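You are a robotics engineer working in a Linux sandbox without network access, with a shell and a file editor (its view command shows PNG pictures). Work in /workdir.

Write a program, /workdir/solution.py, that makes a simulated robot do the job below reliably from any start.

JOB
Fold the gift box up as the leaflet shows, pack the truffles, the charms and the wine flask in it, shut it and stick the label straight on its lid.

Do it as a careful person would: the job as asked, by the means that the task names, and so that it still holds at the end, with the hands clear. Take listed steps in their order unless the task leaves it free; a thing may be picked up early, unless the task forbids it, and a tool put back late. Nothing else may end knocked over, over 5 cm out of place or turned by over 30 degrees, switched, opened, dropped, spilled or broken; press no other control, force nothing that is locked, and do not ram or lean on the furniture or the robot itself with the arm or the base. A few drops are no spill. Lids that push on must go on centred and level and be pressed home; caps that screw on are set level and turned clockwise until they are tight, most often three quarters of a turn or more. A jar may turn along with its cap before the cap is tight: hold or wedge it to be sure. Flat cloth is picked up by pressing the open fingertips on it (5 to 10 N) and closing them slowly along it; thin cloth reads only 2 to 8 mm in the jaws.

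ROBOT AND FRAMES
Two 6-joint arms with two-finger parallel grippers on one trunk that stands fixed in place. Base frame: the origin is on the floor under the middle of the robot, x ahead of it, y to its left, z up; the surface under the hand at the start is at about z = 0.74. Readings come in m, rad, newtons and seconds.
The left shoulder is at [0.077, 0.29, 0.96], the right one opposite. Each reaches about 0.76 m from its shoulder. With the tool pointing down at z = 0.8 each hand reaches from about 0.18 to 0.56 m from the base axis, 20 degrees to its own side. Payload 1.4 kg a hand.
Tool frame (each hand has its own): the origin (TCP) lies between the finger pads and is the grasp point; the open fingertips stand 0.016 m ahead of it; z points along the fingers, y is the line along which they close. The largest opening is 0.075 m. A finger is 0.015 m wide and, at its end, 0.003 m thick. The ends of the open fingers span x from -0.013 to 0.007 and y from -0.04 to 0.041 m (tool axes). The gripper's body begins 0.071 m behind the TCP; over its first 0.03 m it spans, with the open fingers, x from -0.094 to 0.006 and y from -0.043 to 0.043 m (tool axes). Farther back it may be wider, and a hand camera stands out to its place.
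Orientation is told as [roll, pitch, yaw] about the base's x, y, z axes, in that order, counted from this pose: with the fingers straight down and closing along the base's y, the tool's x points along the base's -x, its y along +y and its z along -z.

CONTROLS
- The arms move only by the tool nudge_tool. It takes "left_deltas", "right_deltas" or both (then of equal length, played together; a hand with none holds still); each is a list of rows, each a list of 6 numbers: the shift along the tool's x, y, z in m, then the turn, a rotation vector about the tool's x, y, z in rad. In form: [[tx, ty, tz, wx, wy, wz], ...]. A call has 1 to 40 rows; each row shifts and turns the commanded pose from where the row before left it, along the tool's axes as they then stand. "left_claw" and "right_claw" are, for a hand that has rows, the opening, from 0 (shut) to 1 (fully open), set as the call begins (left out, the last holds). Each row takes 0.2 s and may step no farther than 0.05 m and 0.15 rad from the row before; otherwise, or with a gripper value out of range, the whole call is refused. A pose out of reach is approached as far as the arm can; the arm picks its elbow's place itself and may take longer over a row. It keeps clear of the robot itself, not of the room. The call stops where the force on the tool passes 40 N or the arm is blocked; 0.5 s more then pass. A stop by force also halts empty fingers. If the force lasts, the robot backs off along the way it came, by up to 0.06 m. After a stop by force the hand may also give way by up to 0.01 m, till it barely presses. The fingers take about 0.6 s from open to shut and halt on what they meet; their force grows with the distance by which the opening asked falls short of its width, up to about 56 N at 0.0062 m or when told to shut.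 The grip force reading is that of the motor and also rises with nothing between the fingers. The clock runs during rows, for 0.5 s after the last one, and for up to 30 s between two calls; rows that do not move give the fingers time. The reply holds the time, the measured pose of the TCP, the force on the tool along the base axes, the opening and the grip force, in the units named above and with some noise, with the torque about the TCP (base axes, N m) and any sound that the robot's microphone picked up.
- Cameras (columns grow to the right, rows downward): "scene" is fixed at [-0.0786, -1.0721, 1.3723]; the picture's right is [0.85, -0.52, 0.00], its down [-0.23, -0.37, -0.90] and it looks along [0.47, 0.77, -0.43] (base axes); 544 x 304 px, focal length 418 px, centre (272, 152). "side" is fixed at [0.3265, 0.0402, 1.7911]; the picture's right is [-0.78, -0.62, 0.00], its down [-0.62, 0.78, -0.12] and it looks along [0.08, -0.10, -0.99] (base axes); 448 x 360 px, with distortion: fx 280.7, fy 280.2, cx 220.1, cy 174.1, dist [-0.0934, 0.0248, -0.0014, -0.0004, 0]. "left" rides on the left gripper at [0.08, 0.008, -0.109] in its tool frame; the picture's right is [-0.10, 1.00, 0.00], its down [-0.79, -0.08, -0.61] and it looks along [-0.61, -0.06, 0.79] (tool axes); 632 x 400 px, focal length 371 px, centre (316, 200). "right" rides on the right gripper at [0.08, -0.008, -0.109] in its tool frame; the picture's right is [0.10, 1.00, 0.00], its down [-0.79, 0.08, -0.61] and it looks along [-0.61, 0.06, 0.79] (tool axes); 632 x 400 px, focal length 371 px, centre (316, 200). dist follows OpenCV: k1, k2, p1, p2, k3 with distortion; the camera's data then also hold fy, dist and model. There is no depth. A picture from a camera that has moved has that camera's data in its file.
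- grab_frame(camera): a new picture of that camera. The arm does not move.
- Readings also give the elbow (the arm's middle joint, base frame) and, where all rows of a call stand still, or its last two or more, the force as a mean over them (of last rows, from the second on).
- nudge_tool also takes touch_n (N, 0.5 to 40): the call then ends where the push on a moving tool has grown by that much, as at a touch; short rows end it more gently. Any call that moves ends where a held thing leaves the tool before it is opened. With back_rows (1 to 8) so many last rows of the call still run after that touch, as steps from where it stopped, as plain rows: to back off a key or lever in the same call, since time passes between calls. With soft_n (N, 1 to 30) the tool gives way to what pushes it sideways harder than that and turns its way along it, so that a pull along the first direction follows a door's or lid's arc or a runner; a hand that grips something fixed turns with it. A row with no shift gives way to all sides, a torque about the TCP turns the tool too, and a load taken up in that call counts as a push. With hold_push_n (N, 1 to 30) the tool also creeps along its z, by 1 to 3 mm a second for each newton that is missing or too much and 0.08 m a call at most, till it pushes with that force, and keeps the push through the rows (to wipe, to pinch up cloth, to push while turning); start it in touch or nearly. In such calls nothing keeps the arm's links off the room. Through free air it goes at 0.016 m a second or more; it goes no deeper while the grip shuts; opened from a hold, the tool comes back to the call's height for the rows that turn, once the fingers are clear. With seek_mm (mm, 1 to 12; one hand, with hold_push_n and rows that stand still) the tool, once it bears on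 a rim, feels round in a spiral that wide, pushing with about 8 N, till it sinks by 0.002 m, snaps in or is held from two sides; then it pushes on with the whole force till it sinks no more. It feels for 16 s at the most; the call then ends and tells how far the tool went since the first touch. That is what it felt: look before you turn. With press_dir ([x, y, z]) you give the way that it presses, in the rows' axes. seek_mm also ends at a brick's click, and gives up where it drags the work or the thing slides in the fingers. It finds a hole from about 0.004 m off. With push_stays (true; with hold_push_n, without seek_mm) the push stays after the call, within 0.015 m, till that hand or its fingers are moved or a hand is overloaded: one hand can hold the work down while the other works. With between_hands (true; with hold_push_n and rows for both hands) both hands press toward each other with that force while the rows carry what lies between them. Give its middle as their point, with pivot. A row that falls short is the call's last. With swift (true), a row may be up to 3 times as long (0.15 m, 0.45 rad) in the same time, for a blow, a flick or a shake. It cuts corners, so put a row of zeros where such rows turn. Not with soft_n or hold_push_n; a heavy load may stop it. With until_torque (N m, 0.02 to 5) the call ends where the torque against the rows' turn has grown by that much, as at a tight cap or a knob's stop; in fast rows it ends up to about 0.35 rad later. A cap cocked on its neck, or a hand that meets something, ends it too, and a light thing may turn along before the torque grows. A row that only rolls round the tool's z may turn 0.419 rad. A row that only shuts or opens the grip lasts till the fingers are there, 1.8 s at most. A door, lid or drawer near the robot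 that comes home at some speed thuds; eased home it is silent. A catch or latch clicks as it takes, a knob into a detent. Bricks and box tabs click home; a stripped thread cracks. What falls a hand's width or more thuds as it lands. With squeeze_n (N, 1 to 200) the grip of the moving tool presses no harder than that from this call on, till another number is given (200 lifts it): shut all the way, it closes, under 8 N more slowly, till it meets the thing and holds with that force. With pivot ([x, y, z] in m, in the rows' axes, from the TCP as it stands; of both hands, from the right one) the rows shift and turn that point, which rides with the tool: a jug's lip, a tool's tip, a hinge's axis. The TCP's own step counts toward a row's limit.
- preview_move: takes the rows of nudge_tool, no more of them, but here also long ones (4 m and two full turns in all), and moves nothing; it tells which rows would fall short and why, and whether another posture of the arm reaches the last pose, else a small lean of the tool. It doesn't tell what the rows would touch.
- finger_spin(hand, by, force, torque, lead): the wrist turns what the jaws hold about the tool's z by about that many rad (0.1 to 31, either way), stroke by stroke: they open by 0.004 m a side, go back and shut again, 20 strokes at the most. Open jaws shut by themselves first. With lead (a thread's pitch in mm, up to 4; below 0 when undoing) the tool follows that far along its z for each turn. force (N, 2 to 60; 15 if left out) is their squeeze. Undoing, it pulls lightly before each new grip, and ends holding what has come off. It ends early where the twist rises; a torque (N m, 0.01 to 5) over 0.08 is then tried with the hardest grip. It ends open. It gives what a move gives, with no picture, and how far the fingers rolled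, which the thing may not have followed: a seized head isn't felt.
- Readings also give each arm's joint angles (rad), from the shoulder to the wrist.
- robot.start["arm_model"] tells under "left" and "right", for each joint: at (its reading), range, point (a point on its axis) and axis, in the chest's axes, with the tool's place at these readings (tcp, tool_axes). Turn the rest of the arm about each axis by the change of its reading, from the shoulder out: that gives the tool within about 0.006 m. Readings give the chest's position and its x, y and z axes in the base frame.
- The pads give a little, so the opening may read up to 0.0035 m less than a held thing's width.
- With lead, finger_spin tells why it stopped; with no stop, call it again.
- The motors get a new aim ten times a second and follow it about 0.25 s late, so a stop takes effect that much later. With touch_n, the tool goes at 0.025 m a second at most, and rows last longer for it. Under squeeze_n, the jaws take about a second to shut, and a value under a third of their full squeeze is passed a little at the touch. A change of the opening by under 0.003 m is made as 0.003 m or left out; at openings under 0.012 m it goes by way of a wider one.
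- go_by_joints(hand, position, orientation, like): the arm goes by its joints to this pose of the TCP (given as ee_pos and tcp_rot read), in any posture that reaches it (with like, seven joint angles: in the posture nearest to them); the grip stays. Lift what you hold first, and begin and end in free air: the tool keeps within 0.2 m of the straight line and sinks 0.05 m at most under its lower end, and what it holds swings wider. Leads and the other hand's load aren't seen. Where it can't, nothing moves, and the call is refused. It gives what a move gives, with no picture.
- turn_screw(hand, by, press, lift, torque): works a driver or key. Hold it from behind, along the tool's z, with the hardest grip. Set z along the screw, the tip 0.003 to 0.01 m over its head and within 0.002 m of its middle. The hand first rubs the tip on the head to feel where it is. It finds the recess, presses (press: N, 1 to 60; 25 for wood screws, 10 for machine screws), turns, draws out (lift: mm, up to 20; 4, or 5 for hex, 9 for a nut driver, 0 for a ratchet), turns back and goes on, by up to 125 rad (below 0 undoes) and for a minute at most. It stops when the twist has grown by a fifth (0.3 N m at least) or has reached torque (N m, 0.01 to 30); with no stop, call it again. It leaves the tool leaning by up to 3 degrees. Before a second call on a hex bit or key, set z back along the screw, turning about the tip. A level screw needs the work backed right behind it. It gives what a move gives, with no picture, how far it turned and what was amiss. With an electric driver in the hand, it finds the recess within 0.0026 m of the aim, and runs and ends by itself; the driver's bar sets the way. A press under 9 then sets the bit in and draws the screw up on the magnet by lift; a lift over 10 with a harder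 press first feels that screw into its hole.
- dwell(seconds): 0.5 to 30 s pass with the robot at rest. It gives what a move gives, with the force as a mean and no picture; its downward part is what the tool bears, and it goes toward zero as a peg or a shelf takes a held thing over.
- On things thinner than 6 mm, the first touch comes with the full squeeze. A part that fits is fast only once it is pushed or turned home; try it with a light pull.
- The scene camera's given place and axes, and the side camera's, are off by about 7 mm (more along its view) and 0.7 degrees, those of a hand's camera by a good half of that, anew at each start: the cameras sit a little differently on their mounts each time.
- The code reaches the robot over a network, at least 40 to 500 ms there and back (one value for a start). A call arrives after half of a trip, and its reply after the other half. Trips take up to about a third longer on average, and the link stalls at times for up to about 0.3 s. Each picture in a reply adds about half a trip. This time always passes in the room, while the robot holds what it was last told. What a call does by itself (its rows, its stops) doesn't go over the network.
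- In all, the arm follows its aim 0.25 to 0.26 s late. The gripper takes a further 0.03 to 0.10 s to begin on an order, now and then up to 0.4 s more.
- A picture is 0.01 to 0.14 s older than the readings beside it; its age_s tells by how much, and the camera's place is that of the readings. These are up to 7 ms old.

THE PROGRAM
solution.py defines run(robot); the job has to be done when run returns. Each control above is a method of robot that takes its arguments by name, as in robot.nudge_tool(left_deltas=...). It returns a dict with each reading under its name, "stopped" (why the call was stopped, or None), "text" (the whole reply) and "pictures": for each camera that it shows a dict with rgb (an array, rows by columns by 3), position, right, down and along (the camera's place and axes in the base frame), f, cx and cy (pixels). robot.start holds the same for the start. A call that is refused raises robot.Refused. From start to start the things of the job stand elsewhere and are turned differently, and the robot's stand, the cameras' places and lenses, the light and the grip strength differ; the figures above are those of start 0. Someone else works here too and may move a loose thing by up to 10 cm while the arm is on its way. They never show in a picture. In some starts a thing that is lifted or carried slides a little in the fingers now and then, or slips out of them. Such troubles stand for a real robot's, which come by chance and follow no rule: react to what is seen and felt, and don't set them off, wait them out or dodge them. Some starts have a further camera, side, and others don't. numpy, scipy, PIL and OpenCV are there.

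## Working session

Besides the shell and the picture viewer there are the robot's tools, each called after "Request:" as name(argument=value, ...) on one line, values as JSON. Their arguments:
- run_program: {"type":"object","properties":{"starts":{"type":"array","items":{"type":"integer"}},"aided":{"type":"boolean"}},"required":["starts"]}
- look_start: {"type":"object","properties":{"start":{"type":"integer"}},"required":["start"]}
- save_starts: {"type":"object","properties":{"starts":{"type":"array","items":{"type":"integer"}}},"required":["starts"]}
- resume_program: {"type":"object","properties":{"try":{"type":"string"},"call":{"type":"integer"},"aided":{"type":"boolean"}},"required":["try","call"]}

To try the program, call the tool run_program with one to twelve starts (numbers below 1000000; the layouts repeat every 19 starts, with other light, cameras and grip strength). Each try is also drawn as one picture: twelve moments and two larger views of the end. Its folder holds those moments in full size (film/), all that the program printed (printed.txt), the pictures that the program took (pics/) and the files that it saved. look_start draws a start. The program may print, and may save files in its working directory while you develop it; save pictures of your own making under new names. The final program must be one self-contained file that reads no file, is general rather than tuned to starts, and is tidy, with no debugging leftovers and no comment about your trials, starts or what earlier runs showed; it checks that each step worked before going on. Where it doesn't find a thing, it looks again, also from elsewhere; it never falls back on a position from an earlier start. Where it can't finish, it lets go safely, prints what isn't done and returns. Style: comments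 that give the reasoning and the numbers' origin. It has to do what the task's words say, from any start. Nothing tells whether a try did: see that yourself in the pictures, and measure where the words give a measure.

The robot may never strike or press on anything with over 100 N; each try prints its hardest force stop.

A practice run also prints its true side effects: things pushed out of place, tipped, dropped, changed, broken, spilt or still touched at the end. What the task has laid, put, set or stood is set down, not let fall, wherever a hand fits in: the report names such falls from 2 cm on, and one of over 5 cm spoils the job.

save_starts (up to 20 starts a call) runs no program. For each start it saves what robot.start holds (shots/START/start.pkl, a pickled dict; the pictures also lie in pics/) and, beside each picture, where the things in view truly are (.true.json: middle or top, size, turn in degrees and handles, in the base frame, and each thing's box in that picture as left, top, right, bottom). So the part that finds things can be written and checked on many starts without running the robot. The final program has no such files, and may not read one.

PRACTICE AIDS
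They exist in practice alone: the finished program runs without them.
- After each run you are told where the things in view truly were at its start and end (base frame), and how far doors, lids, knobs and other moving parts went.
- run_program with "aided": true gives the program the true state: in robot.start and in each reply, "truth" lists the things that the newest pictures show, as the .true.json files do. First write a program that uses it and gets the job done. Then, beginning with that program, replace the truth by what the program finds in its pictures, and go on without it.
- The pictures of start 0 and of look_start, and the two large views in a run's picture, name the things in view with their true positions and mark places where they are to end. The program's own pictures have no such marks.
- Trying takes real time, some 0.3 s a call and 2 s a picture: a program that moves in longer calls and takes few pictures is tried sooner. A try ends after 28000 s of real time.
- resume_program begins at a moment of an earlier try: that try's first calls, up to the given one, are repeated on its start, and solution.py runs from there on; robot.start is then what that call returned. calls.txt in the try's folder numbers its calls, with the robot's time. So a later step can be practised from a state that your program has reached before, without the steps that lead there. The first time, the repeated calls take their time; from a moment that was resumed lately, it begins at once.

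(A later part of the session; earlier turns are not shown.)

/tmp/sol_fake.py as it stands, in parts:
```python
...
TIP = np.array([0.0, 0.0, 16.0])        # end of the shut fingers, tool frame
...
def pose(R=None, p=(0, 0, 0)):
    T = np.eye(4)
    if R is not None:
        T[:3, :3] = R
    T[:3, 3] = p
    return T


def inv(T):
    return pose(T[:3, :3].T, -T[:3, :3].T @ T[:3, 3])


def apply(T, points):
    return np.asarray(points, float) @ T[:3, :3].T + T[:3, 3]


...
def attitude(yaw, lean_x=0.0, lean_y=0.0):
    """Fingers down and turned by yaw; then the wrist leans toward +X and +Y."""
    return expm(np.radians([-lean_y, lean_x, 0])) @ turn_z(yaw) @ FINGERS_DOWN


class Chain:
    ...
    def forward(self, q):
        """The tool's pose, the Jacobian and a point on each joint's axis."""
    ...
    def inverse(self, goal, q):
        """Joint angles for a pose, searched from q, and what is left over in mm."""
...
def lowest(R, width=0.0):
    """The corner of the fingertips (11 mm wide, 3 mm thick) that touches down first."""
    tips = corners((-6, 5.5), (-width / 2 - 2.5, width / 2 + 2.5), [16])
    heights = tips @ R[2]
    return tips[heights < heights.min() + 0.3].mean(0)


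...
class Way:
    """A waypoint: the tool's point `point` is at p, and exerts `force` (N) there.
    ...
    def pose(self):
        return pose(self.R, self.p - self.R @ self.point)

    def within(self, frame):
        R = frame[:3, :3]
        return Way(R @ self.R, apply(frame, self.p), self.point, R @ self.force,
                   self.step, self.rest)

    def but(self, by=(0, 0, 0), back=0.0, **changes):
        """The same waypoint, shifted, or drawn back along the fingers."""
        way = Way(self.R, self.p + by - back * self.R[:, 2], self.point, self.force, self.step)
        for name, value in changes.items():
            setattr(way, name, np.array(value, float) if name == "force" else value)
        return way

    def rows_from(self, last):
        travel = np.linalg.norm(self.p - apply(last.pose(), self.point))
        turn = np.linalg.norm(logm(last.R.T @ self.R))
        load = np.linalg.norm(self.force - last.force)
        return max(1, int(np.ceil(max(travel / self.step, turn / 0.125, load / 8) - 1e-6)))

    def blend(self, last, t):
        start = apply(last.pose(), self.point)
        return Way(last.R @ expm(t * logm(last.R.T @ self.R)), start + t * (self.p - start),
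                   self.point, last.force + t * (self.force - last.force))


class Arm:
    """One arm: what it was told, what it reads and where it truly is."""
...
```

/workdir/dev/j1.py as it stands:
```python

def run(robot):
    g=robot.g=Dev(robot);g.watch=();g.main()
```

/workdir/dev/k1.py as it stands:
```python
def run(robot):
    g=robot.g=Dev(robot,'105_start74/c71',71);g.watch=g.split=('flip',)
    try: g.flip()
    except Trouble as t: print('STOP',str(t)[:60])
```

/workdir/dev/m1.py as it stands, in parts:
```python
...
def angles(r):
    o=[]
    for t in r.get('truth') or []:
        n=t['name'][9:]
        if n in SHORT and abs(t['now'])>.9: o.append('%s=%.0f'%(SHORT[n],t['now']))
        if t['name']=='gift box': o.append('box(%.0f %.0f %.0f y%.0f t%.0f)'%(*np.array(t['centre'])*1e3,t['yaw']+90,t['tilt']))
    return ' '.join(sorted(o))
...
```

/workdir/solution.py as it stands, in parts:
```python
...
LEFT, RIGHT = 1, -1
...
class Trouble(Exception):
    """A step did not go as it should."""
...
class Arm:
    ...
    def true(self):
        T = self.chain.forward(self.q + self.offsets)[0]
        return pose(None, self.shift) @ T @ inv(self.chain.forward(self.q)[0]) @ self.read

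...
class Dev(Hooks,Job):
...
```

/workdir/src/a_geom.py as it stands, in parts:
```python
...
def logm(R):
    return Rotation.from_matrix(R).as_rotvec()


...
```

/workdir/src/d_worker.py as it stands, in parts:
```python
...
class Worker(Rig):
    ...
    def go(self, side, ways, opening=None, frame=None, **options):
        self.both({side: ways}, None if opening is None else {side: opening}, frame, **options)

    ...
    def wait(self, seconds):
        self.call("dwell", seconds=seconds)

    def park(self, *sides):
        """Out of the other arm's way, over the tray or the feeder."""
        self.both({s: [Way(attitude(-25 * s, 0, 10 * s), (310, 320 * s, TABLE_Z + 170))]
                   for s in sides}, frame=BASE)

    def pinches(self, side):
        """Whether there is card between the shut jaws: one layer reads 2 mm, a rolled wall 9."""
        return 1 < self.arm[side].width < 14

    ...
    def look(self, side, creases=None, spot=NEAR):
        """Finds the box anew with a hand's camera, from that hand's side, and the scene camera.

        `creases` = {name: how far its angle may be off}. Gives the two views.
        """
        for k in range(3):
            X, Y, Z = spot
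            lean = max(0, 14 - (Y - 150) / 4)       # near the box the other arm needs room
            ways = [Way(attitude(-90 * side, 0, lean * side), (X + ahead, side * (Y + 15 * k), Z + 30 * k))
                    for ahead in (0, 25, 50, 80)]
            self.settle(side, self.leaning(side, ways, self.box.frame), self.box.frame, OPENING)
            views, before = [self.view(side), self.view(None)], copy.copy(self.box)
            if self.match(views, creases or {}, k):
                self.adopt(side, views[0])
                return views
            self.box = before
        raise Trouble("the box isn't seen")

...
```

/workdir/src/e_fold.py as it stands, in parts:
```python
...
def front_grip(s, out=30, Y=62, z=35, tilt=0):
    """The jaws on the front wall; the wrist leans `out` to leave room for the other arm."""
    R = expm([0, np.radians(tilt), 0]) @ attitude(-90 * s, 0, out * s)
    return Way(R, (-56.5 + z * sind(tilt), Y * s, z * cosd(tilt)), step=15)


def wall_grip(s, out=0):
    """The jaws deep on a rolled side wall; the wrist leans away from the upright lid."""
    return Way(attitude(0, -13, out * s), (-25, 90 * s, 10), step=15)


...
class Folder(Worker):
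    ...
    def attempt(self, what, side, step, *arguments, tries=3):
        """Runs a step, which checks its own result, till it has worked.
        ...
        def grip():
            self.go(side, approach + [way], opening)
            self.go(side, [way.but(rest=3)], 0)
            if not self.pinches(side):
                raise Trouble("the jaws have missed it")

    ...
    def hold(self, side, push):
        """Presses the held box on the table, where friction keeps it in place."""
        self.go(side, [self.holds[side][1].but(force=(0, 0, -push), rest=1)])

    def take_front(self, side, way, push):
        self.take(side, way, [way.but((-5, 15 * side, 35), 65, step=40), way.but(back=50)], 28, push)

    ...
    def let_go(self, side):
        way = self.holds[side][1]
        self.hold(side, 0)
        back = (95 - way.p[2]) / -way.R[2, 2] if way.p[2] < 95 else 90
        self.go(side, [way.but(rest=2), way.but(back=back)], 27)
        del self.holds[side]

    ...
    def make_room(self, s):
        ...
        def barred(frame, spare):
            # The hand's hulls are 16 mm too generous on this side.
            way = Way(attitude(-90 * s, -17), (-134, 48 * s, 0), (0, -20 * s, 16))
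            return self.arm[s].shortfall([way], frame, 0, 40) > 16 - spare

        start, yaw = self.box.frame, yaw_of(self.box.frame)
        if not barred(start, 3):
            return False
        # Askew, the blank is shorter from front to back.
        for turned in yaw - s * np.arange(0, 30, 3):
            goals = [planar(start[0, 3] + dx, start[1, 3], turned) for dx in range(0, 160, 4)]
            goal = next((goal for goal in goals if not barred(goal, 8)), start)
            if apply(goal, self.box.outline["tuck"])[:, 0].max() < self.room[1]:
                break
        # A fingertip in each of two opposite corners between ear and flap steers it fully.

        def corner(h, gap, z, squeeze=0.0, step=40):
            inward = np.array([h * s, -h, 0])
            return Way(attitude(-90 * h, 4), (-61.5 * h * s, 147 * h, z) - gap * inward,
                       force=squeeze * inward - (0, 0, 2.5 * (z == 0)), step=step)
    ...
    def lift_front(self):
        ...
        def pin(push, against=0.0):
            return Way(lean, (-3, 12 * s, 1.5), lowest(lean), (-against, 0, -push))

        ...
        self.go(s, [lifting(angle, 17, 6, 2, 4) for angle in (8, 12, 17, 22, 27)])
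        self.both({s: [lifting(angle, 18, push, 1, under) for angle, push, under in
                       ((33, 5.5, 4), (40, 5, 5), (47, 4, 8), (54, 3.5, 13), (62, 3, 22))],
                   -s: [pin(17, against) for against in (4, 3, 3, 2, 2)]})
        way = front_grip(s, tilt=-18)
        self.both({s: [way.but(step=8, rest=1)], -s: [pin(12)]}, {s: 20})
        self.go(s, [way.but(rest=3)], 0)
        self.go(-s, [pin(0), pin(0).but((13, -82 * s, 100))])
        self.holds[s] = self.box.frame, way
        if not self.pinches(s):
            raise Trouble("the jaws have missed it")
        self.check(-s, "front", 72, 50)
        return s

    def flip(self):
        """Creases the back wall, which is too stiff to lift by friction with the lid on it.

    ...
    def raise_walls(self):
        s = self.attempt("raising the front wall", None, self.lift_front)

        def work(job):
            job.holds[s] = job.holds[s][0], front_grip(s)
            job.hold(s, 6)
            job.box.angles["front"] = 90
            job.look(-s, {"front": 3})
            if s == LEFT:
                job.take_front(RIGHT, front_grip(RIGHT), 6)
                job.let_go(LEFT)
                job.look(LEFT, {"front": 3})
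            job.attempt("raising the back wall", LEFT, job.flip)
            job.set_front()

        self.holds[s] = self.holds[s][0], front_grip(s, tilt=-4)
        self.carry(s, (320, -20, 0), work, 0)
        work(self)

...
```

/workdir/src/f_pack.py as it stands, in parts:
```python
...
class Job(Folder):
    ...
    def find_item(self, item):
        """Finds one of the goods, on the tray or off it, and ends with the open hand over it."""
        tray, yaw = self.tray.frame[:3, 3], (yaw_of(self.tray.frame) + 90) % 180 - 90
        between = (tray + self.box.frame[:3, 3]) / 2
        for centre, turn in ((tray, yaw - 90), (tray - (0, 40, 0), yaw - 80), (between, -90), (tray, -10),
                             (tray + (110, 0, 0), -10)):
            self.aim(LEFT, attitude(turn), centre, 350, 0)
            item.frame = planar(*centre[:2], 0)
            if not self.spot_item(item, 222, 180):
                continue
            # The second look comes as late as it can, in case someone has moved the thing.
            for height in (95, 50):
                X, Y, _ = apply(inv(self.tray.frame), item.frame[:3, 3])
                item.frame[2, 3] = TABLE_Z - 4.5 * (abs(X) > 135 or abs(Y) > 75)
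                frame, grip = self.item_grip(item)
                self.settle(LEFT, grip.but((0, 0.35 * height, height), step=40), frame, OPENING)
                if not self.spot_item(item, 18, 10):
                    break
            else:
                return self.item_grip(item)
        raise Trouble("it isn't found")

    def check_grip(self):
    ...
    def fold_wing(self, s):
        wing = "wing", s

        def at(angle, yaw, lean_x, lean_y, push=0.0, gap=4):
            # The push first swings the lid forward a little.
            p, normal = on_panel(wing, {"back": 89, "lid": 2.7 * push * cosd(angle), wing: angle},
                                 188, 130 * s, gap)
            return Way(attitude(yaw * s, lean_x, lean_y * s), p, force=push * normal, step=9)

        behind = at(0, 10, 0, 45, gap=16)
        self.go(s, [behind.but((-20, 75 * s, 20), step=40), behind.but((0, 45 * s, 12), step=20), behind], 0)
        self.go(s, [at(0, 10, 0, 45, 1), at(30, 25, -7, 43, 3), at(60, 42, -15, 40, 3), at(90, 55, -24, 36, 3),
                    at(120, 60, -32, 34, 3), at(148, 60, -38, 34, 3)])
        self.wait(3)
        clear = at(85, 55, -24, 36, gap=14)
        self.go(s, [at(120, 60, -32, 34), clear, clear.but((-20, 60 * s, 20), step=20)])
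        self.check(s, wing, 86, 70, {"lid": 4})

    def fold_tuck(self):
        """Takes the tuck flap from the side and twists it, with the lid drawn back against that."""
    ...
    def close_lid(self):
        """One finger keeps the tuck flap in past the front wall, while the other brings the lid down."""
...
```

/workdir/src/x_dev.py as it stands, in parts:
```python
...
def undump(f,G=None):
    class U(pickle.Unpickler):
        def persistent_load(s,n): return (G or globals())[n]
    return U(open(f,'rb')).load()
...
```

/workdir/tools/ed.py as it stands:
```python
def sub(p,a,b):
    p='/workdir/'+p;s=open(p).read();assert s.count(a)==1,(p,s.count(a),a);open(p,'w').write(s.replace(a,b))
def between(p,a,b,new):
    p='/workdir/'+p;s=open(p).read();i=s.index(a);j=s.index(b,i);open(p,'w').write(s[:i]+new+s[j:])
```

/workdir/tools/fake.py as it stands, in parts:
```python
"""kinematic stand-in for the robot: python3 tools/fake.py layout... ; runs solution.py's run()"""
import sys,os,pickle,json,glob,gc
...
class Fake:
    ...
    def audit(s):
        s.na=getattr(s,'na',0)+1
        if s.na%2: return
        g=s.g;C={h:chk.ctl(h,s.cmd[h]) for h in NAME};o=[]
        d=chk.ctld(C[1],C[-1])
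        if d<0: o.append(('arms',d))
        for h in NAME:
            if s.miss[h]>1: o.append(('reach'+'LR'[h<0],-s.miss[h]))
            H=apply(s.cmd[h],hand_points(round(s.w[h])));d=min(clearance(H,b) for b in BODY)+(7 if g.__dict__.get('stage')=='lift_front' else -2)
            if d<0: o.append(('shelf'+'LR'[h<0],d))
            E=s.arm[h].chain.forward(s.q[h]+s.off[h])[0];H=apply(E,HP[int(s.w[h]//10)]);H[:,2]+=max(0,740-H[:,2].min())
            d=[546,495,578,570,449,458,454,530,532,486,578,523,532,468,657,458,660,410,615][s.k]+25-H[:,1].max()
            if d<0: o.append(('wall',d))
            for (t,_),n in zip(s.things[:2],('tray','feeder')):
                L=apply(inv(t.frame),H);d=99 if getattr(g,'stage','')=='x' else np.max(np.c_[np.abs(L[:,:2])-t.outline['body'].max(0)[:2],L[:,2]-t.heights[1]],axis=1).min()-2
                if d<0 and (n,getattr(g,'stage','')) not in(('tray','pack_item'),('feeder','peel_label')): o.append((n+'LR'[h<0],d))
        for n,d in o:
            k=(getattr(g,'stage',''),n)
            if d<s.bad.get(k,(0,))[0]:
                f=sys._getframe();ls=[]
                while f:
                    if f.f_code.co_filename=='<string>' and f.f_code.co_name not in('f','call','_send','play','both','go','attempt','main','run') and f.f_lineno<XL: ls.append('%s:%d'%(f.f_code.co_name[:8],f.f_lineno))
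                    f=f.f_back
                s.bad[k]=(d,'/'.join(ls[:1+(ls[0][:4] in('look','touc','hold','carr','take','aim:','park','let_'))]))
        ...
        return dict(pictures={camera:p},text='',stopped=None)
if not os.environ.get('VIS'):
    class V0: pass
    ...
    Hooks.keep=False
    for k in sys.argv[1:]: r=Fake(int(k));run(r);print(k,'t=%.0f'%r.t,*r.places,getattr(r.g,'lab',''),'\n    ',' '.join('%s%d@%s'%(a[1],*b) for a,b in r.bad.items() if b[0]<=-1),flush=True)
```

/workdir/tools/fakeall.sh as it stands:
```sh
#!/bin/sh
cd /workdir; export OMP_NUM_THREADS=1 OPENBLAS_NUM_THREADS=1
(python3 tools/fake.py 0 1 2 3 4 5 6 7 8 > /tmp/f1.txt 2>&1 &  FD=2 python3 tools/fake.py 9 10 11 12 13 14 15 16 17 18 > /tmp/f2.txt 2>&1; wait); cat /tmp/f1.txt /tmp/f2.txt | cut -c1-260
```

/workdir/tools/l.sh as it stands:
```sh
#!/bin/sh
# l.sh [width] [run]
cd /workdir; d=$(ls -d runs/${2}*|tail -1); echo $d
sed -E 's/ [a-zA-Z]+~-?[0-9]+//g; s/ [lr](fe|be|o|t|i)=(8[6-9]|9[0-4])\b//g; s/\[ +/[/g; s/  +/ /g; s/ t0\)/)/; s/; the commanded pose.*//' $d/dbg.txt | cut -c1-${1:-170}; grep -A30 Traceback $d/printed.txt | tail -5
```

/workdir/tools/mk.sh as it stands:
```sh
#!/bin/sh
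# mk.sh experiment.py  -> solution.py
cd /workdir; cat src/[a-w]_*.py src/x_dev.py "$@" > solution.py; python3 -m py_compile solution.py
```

```bash
cd /workdir && tools/l.sh 120 106 | sed -n '4p;8p;12p;16,40p'; sed -n '/^def attitude/,/^def /p;/^def lowest/,/^def /p' src/a_geom.py; cat tools/chk.py | head -50
```

```text
 c74 L [112 82 6]>[112 83 6] F[-1 0 1] w0 | F=89 box(349 -156 y4)
 c78 R [-55 -62 58]>[-53 -62 60] F[-3 -2 -2] w2 | B=12 F=77 box(350 -157 y4 t12)
 c82 R [-31 -62 101]>[-25 -66 102] F[-11 -3 2] w2 | B=33 F=62 box(362 -159 y6 t34)
 c86 R [5 -62 133]>[16 -67 133] F[-12 -6 7] w2 | B=59 F=38 lo=2 box(382 -160 y7 t59)
 c87 R [15 -62 138]>[28 -66 138] F[-9 -6 10] w2 | B=65 F=30 lo=2 box(388 -159 y7 t66)
 c88 R [26 -62 142]>[40 -66 143] F[-8 -3 13] w2 | B=72 F=24 lo=2 box(395 -158 y7 t72)
 c89 R [38 -62 145]>[57 -66 147] F[-7 -2 16] w2 | B=82 F=12 lo=2 box(404 -157 y7 t82)
 c90 R [50 -62 147]>[86 -64 147] F[-2 0 9] w2 | B=99 F=-10 lo=2 box(421 -155 y7 t99)
 c91 R [61 -62 148]>[102 -64 145] F[-4 1 5] w2 | B=107 F=-19 box(429 -154 y7 t107)
 c92 R [73 -62 147]>[109 -64 142] F[-3 1 4] w2 | B=110 F=-21 box(432 -154 y7 t111)
 c93 R [85 -62 145]>[115 -64 140] F[-4 1 4] w2 | B=114 F=-24 box(435 -153 y7 t114)
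 c94 R [85 -62 145]>[115 -64 140] F[-2 1 5] w2 | B=114 F=-24 box(435 -153 y7 t114)
 c95 R [91 -62 144]>[118 -64 137] F[-3 2 9] w2 | B=116 F=-26 box(437 -153 y7 t117)
 c96 L [150 140 72]>[153 138 72] F[-1 0 1] w0 | F=-26 b=100 box(438 -152 y7 t117)
 !! stopped in row 5 (left hand): the force on the tool passed its limit at 57 N (the readings are from after the stop)
 c97 L [98 157 2]>[98 157 2] F[1 -1 1] w0 | F=-27 b=100 box(439 -152 y6 t117)
153 c71 flip TROUBLE stopped in row 5 (left hand): the force on the tool passed its limit at 57 N (the readings are from
def attitude(yaw, lean_x=0.0, lean_y=0.0):
    """Fingers down and turned by yaw; then the wrist leans toward +X and +Y."""
    return expm(np.radians([-lean_y, lean_x, 0])) @ turn_z(yaw) @ FINGERS_DOWN


class Chain:
    """One arm's kinematics, from the model that the robot gives at the start."""
    JOINTS = [0, 1, 3, 4, 5, 6]         # the third of the seven readings is a dummy

    def __init__(self, model, chest):
        self.at = np.array(model["at"])[self.JOINTS]
        self.range = np.array(model["range"])[self.JOINTS]
        self.points = apply(chest, 1e3 * np.array(model["point"])[self.JOINTS])
        axes = np.array(model["axis"])[self.JOINTS] @ chest[:3, :3].T
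        self.axes = axes / np.linalg.norm(axes, axis=1)[:, None]
        R = Rotation.from_matrix(np.array(model["tool_axes"]).T).as_matrix()
        self.tool = chest @ pose(R, 1e3 * np.array(model["tcp"]))

    def forward(self, q):
        """The tool's pose, the Jacobian and a point on each joint's axis."""
        T, axes, points = np.eye(4), [], []
        for axis, point, angle in zip(self.axes, self.points, q - self.at):
            axes.append(T[:3, :3] @ axis)
            points.append(apply(T, point))
            R = expm(axis * angle)
            T = T @ pose(R, point - R @ point)
        T, axes, points = T @ self.tool, np.array(axes), np.array(points)
        return T, np.vstack([np.cross(axes, T[:3, 3] - points).T, axes.T]), points

    def inverse(self, goal, q):
        """Joint angles for a pose, searched from q, and what is left over in mm."""
        scale = np.array([1, 1, 1, 300, 300, 300.0])
        for _ in range(40):
            T, J, _ = self.forward(q)
            e = scale * np.r_[goal[:3, 3] - T[:3, 3], logm(goal[:3, :3] @ T[:3, :3].T)]
            if np.abs(e).max() < 0.01:
                break
            J = J * scale[:, None]
            step = np.linalg.solve(J.T @ J + 10 * np.eye(6), J.T @ e)
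            q = np.clip(q + step * min(1, 0.4 / np.abs(step).max()), *self.range.T)
        return q, np.linalg.norm(e)


# ---------------------------------------------------------------- the box blank

def _both(half):
def lowest(R, width=0.0):
    """The corner of the fingertips (11 mm wide, 3 mm thick) that touches down first."""
    tips = corners((-6, 5.5), (-width / 2 - 2.5, width / 2 + 2.5), [16])
    heights = tips @ R[2]
    return tips[heights < heights.min() + 0.3].mean(0)
import sys,pickle;sys.path.insert(0,'/workdir/src')
from a_geom import *
from scipy.spatial import ConvexHull,cKDTree
np.set_printoptions(precision=1,floatmode='fixed',suppress=True,linewidth=170)
_m=pickle.load(open('/workdir/v/state7.pkl','rb'))['model'];CH={s:Chain(_m[NAME[s]],pose(None,(0,0,960))) for s in(1,-1)}
def hullpts(V,step=4):
    V=np.array(V,float);H=ConvexHull(V);o=[]
    for t in V[H.simplices]:
        n=int(max(np.linalg.norm(t-np.roll(t,1,0),axis=1))/step)+1
        o+=[t[0]+(t[1]-t[0])*i/n+(t[2]-t[0])*j/n for i in range(n+1) for j in range(n+1-i)]
    o=np.array(o);return o[np.unique((o/step*1.5).round(),axis=0,return_index=True)[1]]
def boxp(x,y,z): return [(a,b,c) for a in x for b in y for c in z]
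SEC=[(16,-6,3),(0,-19,6),(-10,-28,11),(-21,-37,17),(-41,-63,25),(-54,-92,25)]
FING=np.vstack([hullpts([(x,y,z) for z,xs,t in SEC[i:i+2] for x in(xs,5.5) for y in(0,t if x>0 or z>-5 else t*.6)],2.5) for i in range(5)])
BODY=np.vstack([hullpts(boxp((-92,6),(-50,50),(-55,-80)),5),hullpts(boxp((-94,6),(-43,43),(-71,-101)),5),
  hullpts([(-44+30*cosd(a),30*sind(a),z) for a in range(0,360,30) for z in(-80,-200)],6),hullpts(boxp((64,96),(-24,24),(-93,-127)),5),hullpts(boxp((0,70),(-15,15),(-105,-125)),6)])
def handpts(w): return np.vstack([FING+[0,w/2,0],(FING+[0,w/2,0])*[1,-1,1],BODY])
def armpts(s,T,B):
    q,e=CH[s].inverse(B@T,CH[s].at);P=apply(inv(B),CH[s].forward(q)[2]);return q,e,np.vstack([np.linspace(P[2],P[3],14),np.linspace(P[3],apply(T,(-44,0,-170)),5)])
def bulge(s,T,B,q):
    _,J,P=CH[s].forward(q);u=J[3:,4];c=apply(B@T,(-44,0,-186));u=u*np.sign(u@(P[4]-c)) if np.linalg.norm(P[4]-c)>25 else u;a=J[3:,3];b=np.cross(u,a)
    return apply(inv(B),[c+u*l+31*(a*cosd(t)+b*sind(t)) for l in range(0,80,13) for t in range(0,360,20)])
_t=np.linspace(0,1,8)[:,None];_G=np.arange(56)//8;_X=[60,0,-18,10,33,63,7,56,-104,-42,-42,-52,92,-126,45,42,35,34,20,69,9]
def ctl(s,T):
    """spheres of the controller's self-collision model, T in base frame"""
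    x=_X;q,e=CH[s].inverse(T,CH[s].at);_,J,P=CH[s].forward(q);A=J[3:].T;c=apply(T,(-44,0,-170));u=P[4]-apply(T,(-44,0,-166));u/=np.linalg.norm(u);f=P[3]-P[2];f/=np.linalg.norm(f);n=np.cross(f,A[3]);n*=np.sign(n[2])
    S=[(P[2]+n*x[0],P[3]+n*x[1]-f*x[2]),(P[3]-A[3]*x[3],P[3]+A[3]*x[3]),(P[3]+u*x[4],c+u*x[5]),(c-u*x[6],c+u*x[7]),(c,apply(T,(-44,0,x[8]))),(apply(T,(x[9],0,x[11])),apply(T,(x[10],0,x[11]))),(apply(T,(x[12],0,x[13])),)*2]
    return np.vstack([a+(b-a)*_t for a,b in S]),np.repeat(x[14:21],8),e,np.degrees(np.minimum(q-CH[s].range[:,0],CH[s].range[:,1]-q))
def ctld(a,b): return (np.linalg.norm(a[0][:,None]-b[0],axis=2)-a[1][:,None]-b[1]+np.where((_G[:,None]>=5)&(_G>=5),1e3,0)).min()
def shelf(W): return np.hypot(np.maximum(W[:,0]-120,0),np.maximum(W[:,2]-870,0)).min()-48
def pdist(name,T,P):
    L=apply(inv(T),P);O=np.array(PANELS[name][3],float);A=O[None];D=np.roll(O,-1,0)[None]-A;R=L[:,None,:2]-A
    t=np.clip((R*D).sum(2)/(D*D).sum(2),0,1);d=np.linalg.norm(R-t[...,None]*D,axis=2).min(1)
    c=D[...,0]*R[...,1]-D[...,1]*R[...,0];ins=(c>=0).all(1)|(c<=0).all(1)
    return np.hypot(np.where(ins,0,d),L[:,2]-1)
_pp=panel_poses
def panel_poses(a): return {k:a.get('root',np.eye(4))@v for k,v in _pp(a).items()}
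def flipT(th):
    R=expm([0,np.radians(th),0]);p=np.array([56.5,0,1]);return pose(R,p-R@p)
def nm(n): return n if isinstance(n,str) else n[0].replace(' ear','E')+'LR'[n[1]<0]
def tool(R,p,pt=TIP): return pose(R,p)@pose(None,-np.array(pt,float))
def check(ang,hands,B=None,lim=12,skip=18):
    """hands={s:(T,width)}; prints near things. points within `skip` of the tip plane are reported separately"""
    B=planar(340,0,0) if B is None else B;PP=panel_poses(ang);o=[];C={}
    for s,(T,w) in hands.items():
        H=handpts(w);P=apply(T,H);far=H[:,2]<16-skip;q,e,A=armpts(s,T,B);r=[];U=bulge(s,T,B,q);H=np.vstack([H,apply(inv(T),U)]);P=np.vstack([P,U]);far=H[:,2]<16-skip;C[s]=(P,A)
        mg=np.degrees(np.minimum(q-CH[s].range[:,0],CH[s].range[:,1]-q))
        if e>1 or mg.min()<6: r.append('REACH e%.0f j%d:%.0f'%(e,mg.argmin()+1,mg.min()))
        if P[far,2].min()<lim-4: r.append('table:%.0f'%P[far,2].min())
        sh=shelf(apply(B,P))
```

```bash
cd /workdir && cat > /tmp/a.py <<'E'
import sys;sys.path.insert(0,'/workdir/tools')
from off import *
d=undump('/workdir/runs/105_start74/c71.pkl',globals());A=d['arm'][1];F=d['box'].frame
lean=attitude(-90,20,40);pin=Way(lean,(112,82,1.5),lowest(lean))
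W=[w.within(F) for w in (pin.but((5,48,90)),pin,pin.but((38,58,70)),Way(attitude(-45,-10,20),(130,270,190),pin.point))]
q=A.q+A.offsets;last=A.way
for w in W:
    n=w.rows_from(last)
    for i in range(n):
        b=w.blend(last,(i+1)/n);q,m=A.chain.inverse(b.pose(),q)
        if i==n-1 or w is W[-1]: print(np.degrees(q).round(),round(m,1),apply(inv(F)@A.chain.forward(q)[0],TIP).round())
    last=w
print(np.degrees(A.chain.range).T)
E
python3 /tmp/a.py; grep -n "stopped" -B1 -A1 runs/106_start74/dbg.txt | cut -c1-260 | head -4
```

```text
[ 28.0  62.0  47.0  67.0  45.0 -56.0] 0.0 [115.0 126.0  96.0]
[ 32.0  74.0  42.0  54.0  46.0 -50.0] 0.0 [110.0  78.0   6.0]
[ 25.0  81.0  12.0  84.0  45.0 -60.0] 2.5 [147.0 137.0  75.0]
[ 24.0 118.0   2.0  88.0  48.0 -54.0] 343.3 [  19.0  220.0 -169.0]
[ 23.0 118.0   2.0  88.0  52.0 -48.0] 361.2 [  21.0  232.0 -170.0]
[ 23.0 118.0   2.0  88.0  55.0 -42.0] 378.3 [  23.0  243.0 -172.0]
[ 22.0 118.0   2.0  88.0  59.0 -37.0] 394.6 [  26.0  255.0 -173.0]
[ 22.0 118.0   2.0  88.0  63.0 -32.0] 410.1 [  28.0  267.0 -175.0]
[ 21.0 118.0   2.0  88.0  67.0 -28.0] 424.7 [  32.0  279.0 -176.0]
[ 21.0 118.0   2.0  88.0  71.0 -23.0] 438.4 [  35.0  292.0 -178.0]
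[ 20.0 118.0   2.0  88.0  75.0 -19.0] 451.2 [  39.0  304.0 -179.0]
[[-148.0  -88.0    2.0  -88.0    2.0 -118.0]
 [ 173.0  118.0  175.0   88.0  178.0  118.0]]
25-      c96 L [150 140  72]>[153 138  72] F[-1  0  1] w0 | B~116 F=-26 b=100 box(438 -152 y7 t117)
26:   !! stopped in row 5 (left hand): the force on the tool passed its limit at 57 N (the readings are from after the stop); the commanded pose is now the measured one
27-      c97 L [ 98 157   2]>[ 98 157   2] F[ 1 -1  1] w0 | B~116 F=-27 b=100 box(439 -152 y6 t117)
28:153 c71 flip  TROUBLE stopped in row 5 (left hand): the force on the tool passed its limit at 57 N (the readings are from after the stop); the commanded pose is now the measured one | B~116 F=-27 b=100 box(439 -152 y6 t117)
```

```bash
cd /workdir && PYTHONPATH=tools python3 - <<'E'
from ed import *
between('src/a_geom.py','    def inverse(self','''

# ---------------------------------------------------------------- the box blank''','''    def inverse(self, goal, q):
        """Joint angles for a pose, searched from q, and what is left over in mm.

        Where the joints' ranges don't allow both, the place goes before the attitude.
        """
        scale, (low, high) = np.array([1, 1, 1, 70, 70, 70.0]), self.range.T
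        trial, least, damping = np.clip(q, low, high), np.inf, 10.0
        for _ in range(40):
            T, slopes, _ = self.forward(trial)
            error = scale * np.r_[goal[:3, 3] - T[:3, 3], logm(goal[:3, :3] @ T[:3, :3].T)]
            if error @ error < least:
                q, J, e, least = trial, slopes * scale[:, None], error, error @ error
                damping = max(damping / 5, 10)
            else:
                damping *= 20
            # A joint that is driven against its stop is left out of the step.
            free = np.ones(6, bool)
            for _ in range(2):
                step = np.linalg.solve((J * free).T @ (J * free) + damping * np.eye(6), (J * free).T @ e)
                free &= ~np.where(step > 0, q >= high, q <= low)
            if np.abs(step).max() < 5e-5:
                break
            trial = np.clip(q + step * min(1, 0.4 / np.abs(step).max()), low, high)
        return q, np.linalg.norm(e * (1, 1, 1, 4, 4, 4))
''')
sub('tools/fake.py',"if not os.environ.get('VIS'):","""CUR=[0];_cm=Arm.command
def cm(a,way):
    r=_cm(a,way);T=pose(None,a.shift)@a.chain.forward(a.q_told)[0];G_=way.pose();s=CUR[0]
    s.flag([('pos'+'LR'[a.side<0],1-np.linalg.norm(T[:3,3]-G_[:3,3])),('rot'+'LR'[a.side<0],1-np.degrees(np.linalg.norm(logm(T[:3,:3].T@G_[:3,:3]))))]);return r
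Arm.command=cm
if not os.environ.get('VIS'):""")
sub('tools/fake.py',"        for n,d in o:\n            k=(getattr(g,'stage',''),n)","        s.flag(o)\n    def flag(s,o):\n        for n,d in o:\n            k=(getattr(s.g,'stage',''),n)")
sub('tools/fake.py',"r=Fake(int(k));run(r)","r=CUR[0]=Fake(int(k));run(r)")
sub('tools/fake.py',"('f','call','_send',","('f','call','_send','<listcomp>','settle','grip',")
E
sed -n '/def inverse/,/the box blank/p' src/a_geom.py | tail -6; python3 /tmp/a.py | head -12; cat > /tmp/b.py <<'E'
import sys;sys.path.insert(0,'/workdir/tools')
from off import *
d=undump('/workdir/runs/105_start74/c71.pkl',globals());C=d['arm'][1].chain;rs=np.random.RandomState(0);M=[];t=time.time()
while len(M)<400:
    q=rs.uniform(*C.range.T);T=C.forward(q)[0]
    if T[2,2]>-.3 or not(150<T[0,3]<560 and -200<T[1,3]<450 and 740<T[2,3]<1000) or abs(q[0])>1.4: continue
    t0=time.time();m=C.inverse(T,C.at)[1];M.append((m,time.time()-t0,np.degrees(min((q-C.range[:,0]).min(),(C.range[:,1]-q).min()))))
M=np.array(M);print((M[:,0]>.5).mean(),(M[M[:,2]>8,0]>.5).mean(),M[:,1].mean(),np.median(M[:,0]))
E
python3 /tmp/b.py
```

```text
                break
            trial = np.clip(q + step * min(1, 0.4 / np.abs(step).max()), low, high)
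        return q, np.linalg.norm(e * (1, 1, 1, 4, 4, 4))


# ---------------------------------------------------------------- the box blank
[ 28.0  62.0  47.0  67.0  45.0 -56.0] 0.0 [115.0 126.0  96.0]
[ 32.0  74.0  42.0  54.0  46.0 -50.0] 0.0 [110.0  78.0   6.0]
[ 25.0  80.0  14.0  83.0  45.0 -60.0] 1.7 [148.0 136.0  76.0]
[ 24.0  64.0  42.0  68.0  48.0 -54.0] 0.0 [146.0 152.0  90.0]
[ 23.0  56.0  54.0  62.0  52.0 -48.0] 0.0 [144.0 168.0 105.0]
[ 23.0  49.0  61.0  58.0  56.0 -42.0] 0.0 [142.0 184.0 119.0]
[ 22.0  44.0  66.0  56.0  59.0 -37.0] 0.0 [140.0 200.0 134.0]
[ 22.0  40.0  70.0  55.0  63.0 -32.0] 0.0 [138.0 216.0 149.0]
[ 21.0  36.0  73.0  55.0  68.0 -27.0] 0.0 [136.0 232.0 163.0]
[ 21.0  32.0  74.0  56.0  72.0 -23.0] 0.0 [134.0 248.0 178.0]
[ 20.0  30.0  75.0  58.0  76.0 -18.0] 0.0 [132.0 265.0 192.0]
[[-148.0  -88.0    2.0  -88.0    2.0 -118.0]
0.01 0.006802721088435374 0.0024897372722625733 0.0008313045431064146
```

```bash
cd /workdir && PYTHONPATH=tools python3 - <<'E'
from ed import *
D,E_,F='src/d_worker.py','src/e_fold.py','src/f_pack.py'
sub(D,'''            ways = [Way(attitude(-90 * side, 0, lean * side), (X + ahead, side * (Y + 15 * k), Z + 30 * k))
                    for ahead in (0, 25, 50, 80)]''','''            ways = [Way(attitude(yaw * side, 0, lean * side), (X + ahead, side * (Y + 15 * k), Z + 30 * k))
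                    for yaw in (-90, -75, -60) for ahead in (0, 25, 50, 80)]''')
sub(E_,'''        for turned in yaw - s * np.arange(0, 30, 3):
''','''        for turned, spare in itertools.product(yaw - s * np.arange(0, 30, 3), (15, 8)):
''')
sub(E_,'if not barred(goal, 8)), start)','if not barred(goal, spare)), start)')
sub(E_,'''        self.holds[s] = self.box.frame, way
        if not self.pinches(s):
            raise Trouble("the jaws have missed it")
''','''        if not self.pinches(s):
            raise Trouble("the jaws have missed it")
        # The wall's edge may have caught on the finger, short of the intended grip.
        caught = apply(inv(self.box.frame) @ self.arm[s].true(), TIP) - way.p
        self.holds[s] = self.box.frame @ pose(None, caught * (caught[2] > 3)), way
        self.hold(s, 0)
''')
sub(E_,'''        return s

    def flip''','''        return s, caught[2] > 3

    def flip''')
between(E_,'        s = self.attempt("raising the front wall"','            job.attempt("raising the back wall"','''        s, caught = self.attempt("raising the front wall", None, self.lift_front)

        def work(job):
            job.holds[s] = job.holds[s][0], front_grip(s)
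            job.hold(s, 6)
            job.box.angles["front"] = 90
            job.look(-s, {"front": 3})
            # The right hand is to hold the wall, and exactly.
            for taker in [RIGHT] if s == LEFT else [LEFT, RIGHT] if caught else []:
                job.take_front(taker, front_grip(taker), 6)
                job.let_go(-taker)
                job.look(-taker, {"front": 3})
''')
E
cat > dev/k1.py <<'E'

def run(robot):
    g=robot.g=Dev(robot,'105_start68/c343',343);g.watch=g.split=('close_lid',)
    try: g.close_lid()
    except Trouble as t: print('STOP',str(t)[:60])
E
tools/mk.sh dev/j1.py; cp solution.py /tmp/sol1.py; (SOL=/tmp/sol1.py tools/fakeall.sh > /tmp/fa.txt 2>&1 &) ; tools/mk.sh dev/k1.py
```

```text
(no output)
```

Request:
resume_program(try="105_start68", call=343, aided=true)

```text
start 68: the program ran to its end; ended at 803 s after 23 calls; force stops 1, the hardest at 40 N; side effects: gift box flap is still touched; gb flask does not stay where it was left; gb charms does not stay where it was left; picture: runs/107_start68/film.png
truly, at the start (base frame, m): gift box middle [0.414, -0.034, 0.741], turned -122.0 degrees; truffles middle [0.423, 0.36, 0.753], turned -98.0 degrees; gift box inside top [0.418, -0.036, 0.743], turned -122.0 degrees; charms middle [0.339, 0.372, 0.753], turned -98.0 degrees; wine flask middle [0.507, 0.347, 0.755], turned -8.0 degrees; label middle [0.447, -0.316, 0.815], turned -121.0 degrees; label feeder middle [0.484, -0.338, 0.777], turned -121.0 degrees; gift box right inner wall middle [0.307, -0.21, 0.741], turned to 0.0 degrees (shut 90.0, open 0.0); gift tray middle [0.423, 0.36, 0.746], turned -98.0 degrees; gift box right wall top middle [0.327, -0.177, 0.741], turned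 to 0.0 degrees (shut 90.0, open 0.0); gift box right back ear middle [0.431, -0.18, 0.741], turned to 0.0 degrees (shut 90.0, open 0.0); gift box right outer wall middle [0.347, -0.144, 0.741], turned to -0.0 degrees (shut 90.0, open 0.0); gift box right lid wing middle [0.513, -0.222, 0.741], turned to 0.0 degrees (shut 90.0, open 0.0); gift box right front ear middle [0.277, -0.085, 0.741], turned to -0.0 degrees (shut 90.0, open 0.0); gift box back wall middle [0.493, -0.083, 0.741], turned to -0.0 degrees (shut 90.0, open 0.0)
truly, at the end (base frame, m): gift box middle [0.318, -0.004, 0.76], turned -82.0 degrees; truffles middle [0.327, 0.008, 0.767], turned -82.0 degrees; gift box inside top [0.322, -0.003, 0.76], turned -82.0 degrees; charms middle [0.335, -0.003, 0.782], turned -83.0 degrees; wine flask middle [0.343, 0.003, 0.798], turned 7.0 degrees; label middle [0.447, -0.316, 0.815], turned -121.0 degrees; gift box lid middle [0.39, 0.007, 0.863], turned to 24.9 degrees (shut 90.0, open 0.0); gift box left lid wing middle [0.352, 0.087, 0.86], turned to 83.5 degrees (shut 90.0, open 0.0); gift box tuck flap middle [0.355, 0.002, 0.91], turned to 98.7 degrees (shut 90.0, open 0.0); gift box left wall top middle [0.328, 0.089, 0.827], turned to 91.7 degrees (shut 90.0, open 0.0); gift box back wall middle [0.383, 0.006, 0.775], turned to 88.9 degrees (shut 90.0, open 0.0); gift box left inner wall middle [0.317, 0.083, 0.794], turned to 87.7 degrees (shut 90.0, open 0.0); gift box left back ear middle [0.346, 0.091, 0.782], turned to 89.5 degrees (shut 90.0, open 0.0); gift box left outer wall middle [0.316, 0.09, 0.793], turned to 89.6 degrees (shut 90.0, open 0.0); gift box front wall middle [0.276, -0.01, 0.811], turned to 89.6 degrees (shut 90.0, open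 0.0); gift box left front ear middle [0.286, 0.083, 0.802], turned to 89.5 degrees (shut 90.0, open 0.0)
truly, parts that move: gift box right inner wall turns from 90 (shut) to 0 (open) degrees: 0 at the start, -2.5 to 110.1 on the way, 86.4 at the end; gift box right wall top turns from 90 (shut) to 0 (open) degrees: 0 at the start, -2.8 to 99.3 on the way, 93 at the end; gift box right back ear turns from 90 (shut) to 0 (open) degrees: 0 at the start, -2.6 to 142.9 on the way, 89.5 at the end; gift box right outer wall turns from 90 (shut) to 0 (open) degrees: -0 at the start, -6.4 to 90.4 on the way, 89.6 at the end; gift box right lid wing turns from 90 (shut) to 0 (open) degrees: 0 at the start, -1.4 to 147 on the way, 84.2 at the end; gift box right front ear turns from 90 (shut) to 0 (open) degrees: -0 at the start, -31.4 to 140.9 on the way, 89.5 at the end; gift box back wall turns from 90 (shut) to 0 (open) degrees: -0 at the start, -0 to 140.2 on the way, 88.9 at the end; gift box left front ear turns from 90 (shut) to 0 (open) degrees: -0 at the start, -30.3 to 145.4 on the way, 89.5 at the end
STOP stopped in row 1 (left hand): the force on the tool passed i
```

```bash
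cd /workdir && tools/l.sh 120 107 | sed -E 's/ [lr]w=8.//g; s/ B=(89|90|91)//; s/ F=(89|90)//' | head -24; python3 - <<'E'
import cv2,glob,numpy as np
f=sorted(glob.glob('/workdir/runs/107_start68/film/*'));print([x[-8:-4] for x in f])
ims=[cv2.imread(f[k])[40:330,60:400] for k in(6,9,11)]
cv2.imwrite('/workdir/v/a.png',np.hstack(ims))
E
```

```text
runs/107_start68
 c344 L [58 165 252]>[57 166 253] F[-3 1 -2] w55 | L=-15 T=50 b=90 box(343 4 y9)
 c345 L [88 25 250]>[88 25 251] F[-5 3 -2] w55 | L=-15 T=50 box(343 4 y9)
 c346 L [88 25 232]>[86 26 232] F[4 -2 2] w55 | L=-15 T=50 box(343 4 y9)
 c347 L [70 25 220]>[69 26 220] F[3 -1 1] w55 | L=-15 T=50 box(343 4 y9)
 c348 L [46 25 212]>[44 27 212] F[4 -3 2] w55 | L=-9 T=57 box(343 4 y9)
 c349 L [25 25 201]>[22 27 200] F[2 -2 2] w55 | L=-2 T=71 box(343 4 y9)
 c350 L [12 25 186]>[9 27 186] F[2 -1 4] w55 | L=3 T=86 box(343 4 y9)
 c351 L [10 25 174]>[9 28 174] F[-1 0 4] w55 | L=3 T=101 box(343 4 y9)
 c352 L [13 25 165]>[14 29 165] F[0 2 5] w55 | L=3 T=115 box(343 4 y9)
 c353 L [11 25 160]>[4 28 158] F[0 -1 4] w47 | L=10 T=119 box(343 4 y9)
 c354 L [-4 25 151]>[-9 29 150] F[2 -2 4] w47 | L=13 T=118 box(343 4 y9)
 c355 L [-22 25 132]>[-19 27 131] F[-2 2 2] w48 | L=23 T=125 box(343 4 y9)
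 !! stopped in row 1 (left hand): the held thing left the tool
 c357 L [-35 25 109]>[-20 25 113] F[3 2 9] w46 | L=25 T=137 box(342 4 y10)
 c358 L [-40 25 93]>[-25 21 100] F[3 1 9] w46 | L=25 T=138 box(332 0 y11)
 c359 L [-42 25 81]>[-31 17 89] F[5 0 10] w46 | L=26 T=142 box(317 -5 y11)
 c360 L [-42 25 70]>[-27 15 86] F[5 1 14] w47 | L=26 T=146 box(315 -7 y10 t2)
 c361 L [-1 25 96]>[14 22 108] F[-3 1 15] w62 | L=19 T=93 box(315 -4 y8)
 c362 L [-2 25 94]>[26 20 108] F[-1 2 19] w62 | L=13 T=92 box(315 -4 y8 t6)
 c363 L [-4 25 88]>[33 21 104] F[1 3 22] w63 | L=19 T=92 box(316 -4 y8 t13)
 c364 L [-5 25 81]>[36 21 99] F[4 4 25] w63 | L=26 T=92 box(318 -4 y8 t18)
 c365 L [-6 25 76]>[37 21 97] F[2 4 37] w63 | L=27 T=93 box(318 -4 y8 t18)
 !! stopped in row 1 (left hand): the force on the tool passed its limit at 40 N (the readings are from after the stop)
['0_0s', '_30s', '_77s', '100s', '132s', '193s', '245s', '349s', '436s', '542s', '743s', '803s']
```

View /workdir/v/a.png

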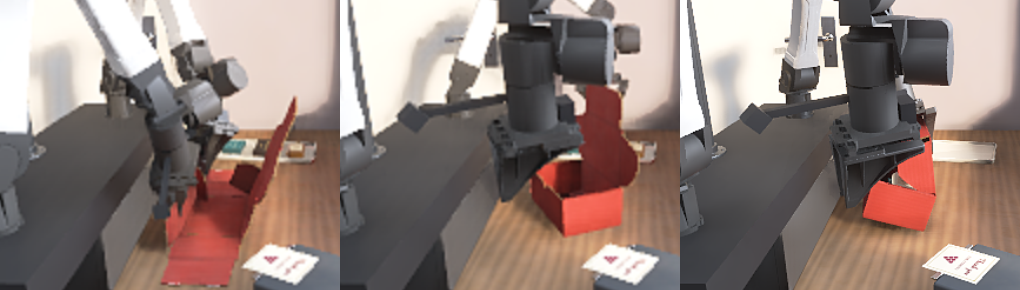

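```bash
cd /workdir && for d in runs/096* runs/104* runs/105_start{57,60,68}; do grep -h "fold_tuck" $d/dbg.txt | grep -oE " [lr](w|i|t|o)[~=][0-9]+" | tr -d '\n'; echo " $d"; done; sed -n '/the box blank/,$p' src/a_geom.py | sed -n '1,52p'; cat /tmp/fa.txt
```

```text
 li~95 lo~90 lt~84 lw~84 ri~88 ro~90 rt~92 rw~89 runs/096_start7
 li~88 lo~90 lt~92 lw~84 ri~86 ro~90 rt~93 rw~87 runs/104_start20
 li~88 lo~90 lt~91 lw~84 ri~86 ro~90 rt~93 rw~88 runs/105_start57
 li~87 lo~90 lt~92 lw~85 ri~86 ro~90 rt~93 rw~89 runs/105_start60
 li~87 lo~90 lt~92 lw~83 ri~86 ro~90 rt~93 rw~84 runs/105_start68
# ---------------------------------------------------------------- the box blank

def _both(half):
    return half + [(x, -y) for x, y in half[::-1]]


def _make_panels():
    """name: (parent, point on the crease, axis that folds it up, flat outline)."""
    panels = {
        "floor": (None, None, None, _both([(-56.5, 93.4), (56.5, 93.4)])),
        "front": ("floor", (-56.5, 0), (0, 1), _both([(-127.5, 90), (-56.5, 90)])),
        "back": ("floor", (56.5, 0), (0, -1), _both([(56.5, 90), (127.5, 90)])),
        "lid": ("back", (127.5, 0), (0, -1), _both([(127.5, 82), (237, 82)])),
        "tuck": ("lid", (237, 0), (0, -1),
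                 _both([(237, 77), (278, 77), (289, 74), (297, 66), (300, 55)])),
    }
    ear = [(60, 90), (60, 140.8), (110, 140.8), (123.3, 117), (125.5, 90)]
    wing = [(129, 82), (131, 92), (135.5, 103), (142.7, 113.5), (152, 124), (163, 134),
            (175.5, 143), (208, 143), (230, 82)]
    for s in (LEFT, RIGHT):
        for name, parent, y, outline in (
                ("front ear", "front", 90, [(-x, y) for x, y in ear]),
                ("back ear", "back", 90, ear),
                ("wing", "lid", 82, wing),
                ("outer", "floor", 93.4, [(-58.4, 93.4), (-58.4, 164.4), (58.4, 164.4), (58.4, 93.4)]),
                ("top", ("outer", s), 164.4, [(-54.6, 164.4), (-54.6, 171.2), (54.6, 171.2), (54.6, 164.4)]),
                ("inner", ("top", s), 171.2,
                 [(-54.6, 171.2), (-51, 239.5), (51, 239.5), (54.6, 171.2)])):
            panels[name, s] = (parent, (0, s * y), (s, 0), [(u, s * v) for u, v in outline])
    return panels


PANELS = _make_panels()
CARD = (-0.2, 2.8)                      # heights of the flat card's two red faces


def panel_poses(angles, panels=PANELS):
    """For each panel, the motion from its flat place to its folded one."""
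    poses = {}
    for name, (parent, point, axis, _) in panels.items():
        if parent is None:
            poses[name] = np.eye(4)
            continue
        turn = angles.get(name, 0.0) * np.array([*axis, 0.0])
        poses[name] = poses[parent] @ about((*point, 1.0), turn)
    return poses


def lowest(R, width=0.0):
    """The corner of the fingertips (11 mm wide, 3 mm thick) that touches down first."""
    tips = corners((-6, 5.5), (-width / 2 - 2.5, width / 2 + 2.5), [16])
    heights = tips @ R[2]
0 t=720 328,-37,1 330,-81,-2 330,1,0 330,49,0 362,-32,26 342,11,10 ([0.0, 0.0], 52, 0, 1) 
     
1 t=733 328,-51,3 331,-94,-1 330,-3,0 331,49,0 361,-16,27 350,-18,16 ([0.0, 0.0], 52, 12, -1) 
     reachR-3@fold_win:1787
2 t=713 328,-10,1 332,-11,-3 332,0,-2 338,114,-4 367,-1,27 352,45,9 ([0.0, 0.0], 52, 0, 1) 
     rotR-3@withdraw:866
3 t=732 319,-24,0 333,-60,3 330,0,0 334,47,2 358,-1,27 348,-22,16 ([0.0, 0.0], 52, 12, -1) 
     reachR-2@fold_win:1787
4 t=723 325,-143,3 327,-180,0 324,-83,-5 331,-5,3 353,-44,26 316,-66,11 ([0.0, 0.0], 64, 24, -1) 
     rotR-2@lift_fro:1312 shelfL-10@carry:1220/shut:1868 shelfL-10@look:946/work:1846 shelfL-10@fold_win:1787
5 t=715 319,-61,1 333,-104,1 329,-1,0 337,49,1 359,-34,27 352,-10,16 ([0.0, 0.0], 52, 12, -1) 
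     arms-1@lift_fro:1299 reachR-3@fold_win:1787 reachR-4@withdraw:866
6 t=718 327,-34,0 333,-64,-2 331,-1,-1 330,50,0 362,1,26 343,14,10 ([0.0, 0.0], 52, 0, 1) 
     
7 t=696 320,-20,0 331,-15,-1 329,1,0 331,67,0 358,0,27 342,8,10 ([0.0, 0.0], 52, 0, 1) 
     rotL-1@find_ite:1697 reachR-5@withdraw:866
8 t=707 320,-43,0 334,-77,-1 330,1,0 330,51,0 357,-11,27 341,5,9 ([0.0, 0.0], 52, 0, 1) 
     
9 t=705 337,-77,2 337,-120,-2 344,-12,-5 342,51,-3 380,-22,21 344,3,8 ([0.0, 0.0], 52, 0, 1) 
     arms-9@lift_fro:1301 shelfL-7@carry:1220/shut:1868 shelfL-7@look:946/work:1846 shelfL-7@fold_win:1787
10 t=732 318,-30,-1 329,-67,0 329,0,0 330,49,0 358,-3,27 349,-16,16 ([0.0, 0.0], 52, 12, -1) 
     
11 t=705 335,-13,3 330,-9,0 333,0,-1 335,68,-2 370,1,25 343,50,8 ([0.0, 0.0], 52, 0, 1) 
     rotR-3@withdraw:866 reachR-3@withdraw:866
12 t=735 320,-54,0 328,-101,1 330,-1,0 330,50,0 358,-31,27 349,-22,16 ([0.0, 0.0], 52, 12, -1) 
     
13 t=713 321,-37,0 328,-67,2 330,1,0 331,48,0 359,1,27 348,-23,16 ([0.0, 0.0], 52, 12, -1) 
     reachR-2@fold_win:1787
14 t=696 319,-14,0 329,-1,0 331,0,0 331,101,1 358,0,27 351,-5,17 ([0.0, 0.0], 52, 12, -1) 
     reachR-6@fold_win:1787 reachR-6@withdraw:866
15 t=717 317,-67,1 331,-105,0 330,-1,0 330,49,0 357,-34,27 339,8,11 ([0.0, 0.0], 52, 0, 1) 
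     
16 t=717 319,-20,0 330,-10,0 330,-1,0 330,90,2 358,0,27 354,0,17 ([0.0, 0.0], 52, 12, -1) 
     reachR-2@fold_win:1787 reachR-3@withdraw:866
17 t=714 339,-130,8 346,-154,3 332,-39,-1 330,-5,-1 371,-26,33 336,-25,12 ([0.0, 0.0], 52, 0, 1) 
     
18 t=709 321,-18,0 331,-21,0 331,1,0 330,49,0 359,-1,27 348,-18,16 ([0.0, 0.0], 52, 12, -1) 
     
```

```bash
cd /workdir && PYTHONPATH=tools python3 - <<'E'
from ed import *
F='src/f_pack.py'
sub(F,'''at(120, 60, -32, 34, 3), at(148, 60, -38, 34, 3)])
        self.wait(3)''','''at(120, 60, -32, 34, 3), at(148, 60, -38, 34, 3)])
        self.go(s, [at(152, 60, -38, 34, 4)])
        self.go(s, [at(156, 60, -38, 34, 5)])
        self.wait(3)
        self.go(s, [at(156, 60, -38, 34, 5)])''')
E
cat > dev/k1.py <<'E'

def run(robot):
    g=robot.g=Dev(robot,'105_start68/c305',305);g.watch=('fold_wing','close_lid');job=g
    g.fold_wing(RIGHT)
    job.take_front(RIGHT, front_grip(RIGHT, 42, 46, 48), 14)
    job.let_go(LEFT)
    job.go(LEFT, [Way(wall_grip(LEFT).R, (-62, 110, 110))])
    job.look(LEFT, {"lid": 3})
    job.fold_wing(LEFT);job.fold_tuck();job.let_go(RIGHT);job.park(RIGHT);job.look(LEFT, {"lid": 4, "tuck": 6})
    try: g.close_lid()
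    except Trouble as t: print('STOP',str(t)[:60])
E
tools/mk.sh dev/k1.py
```

```text
(no output)
```

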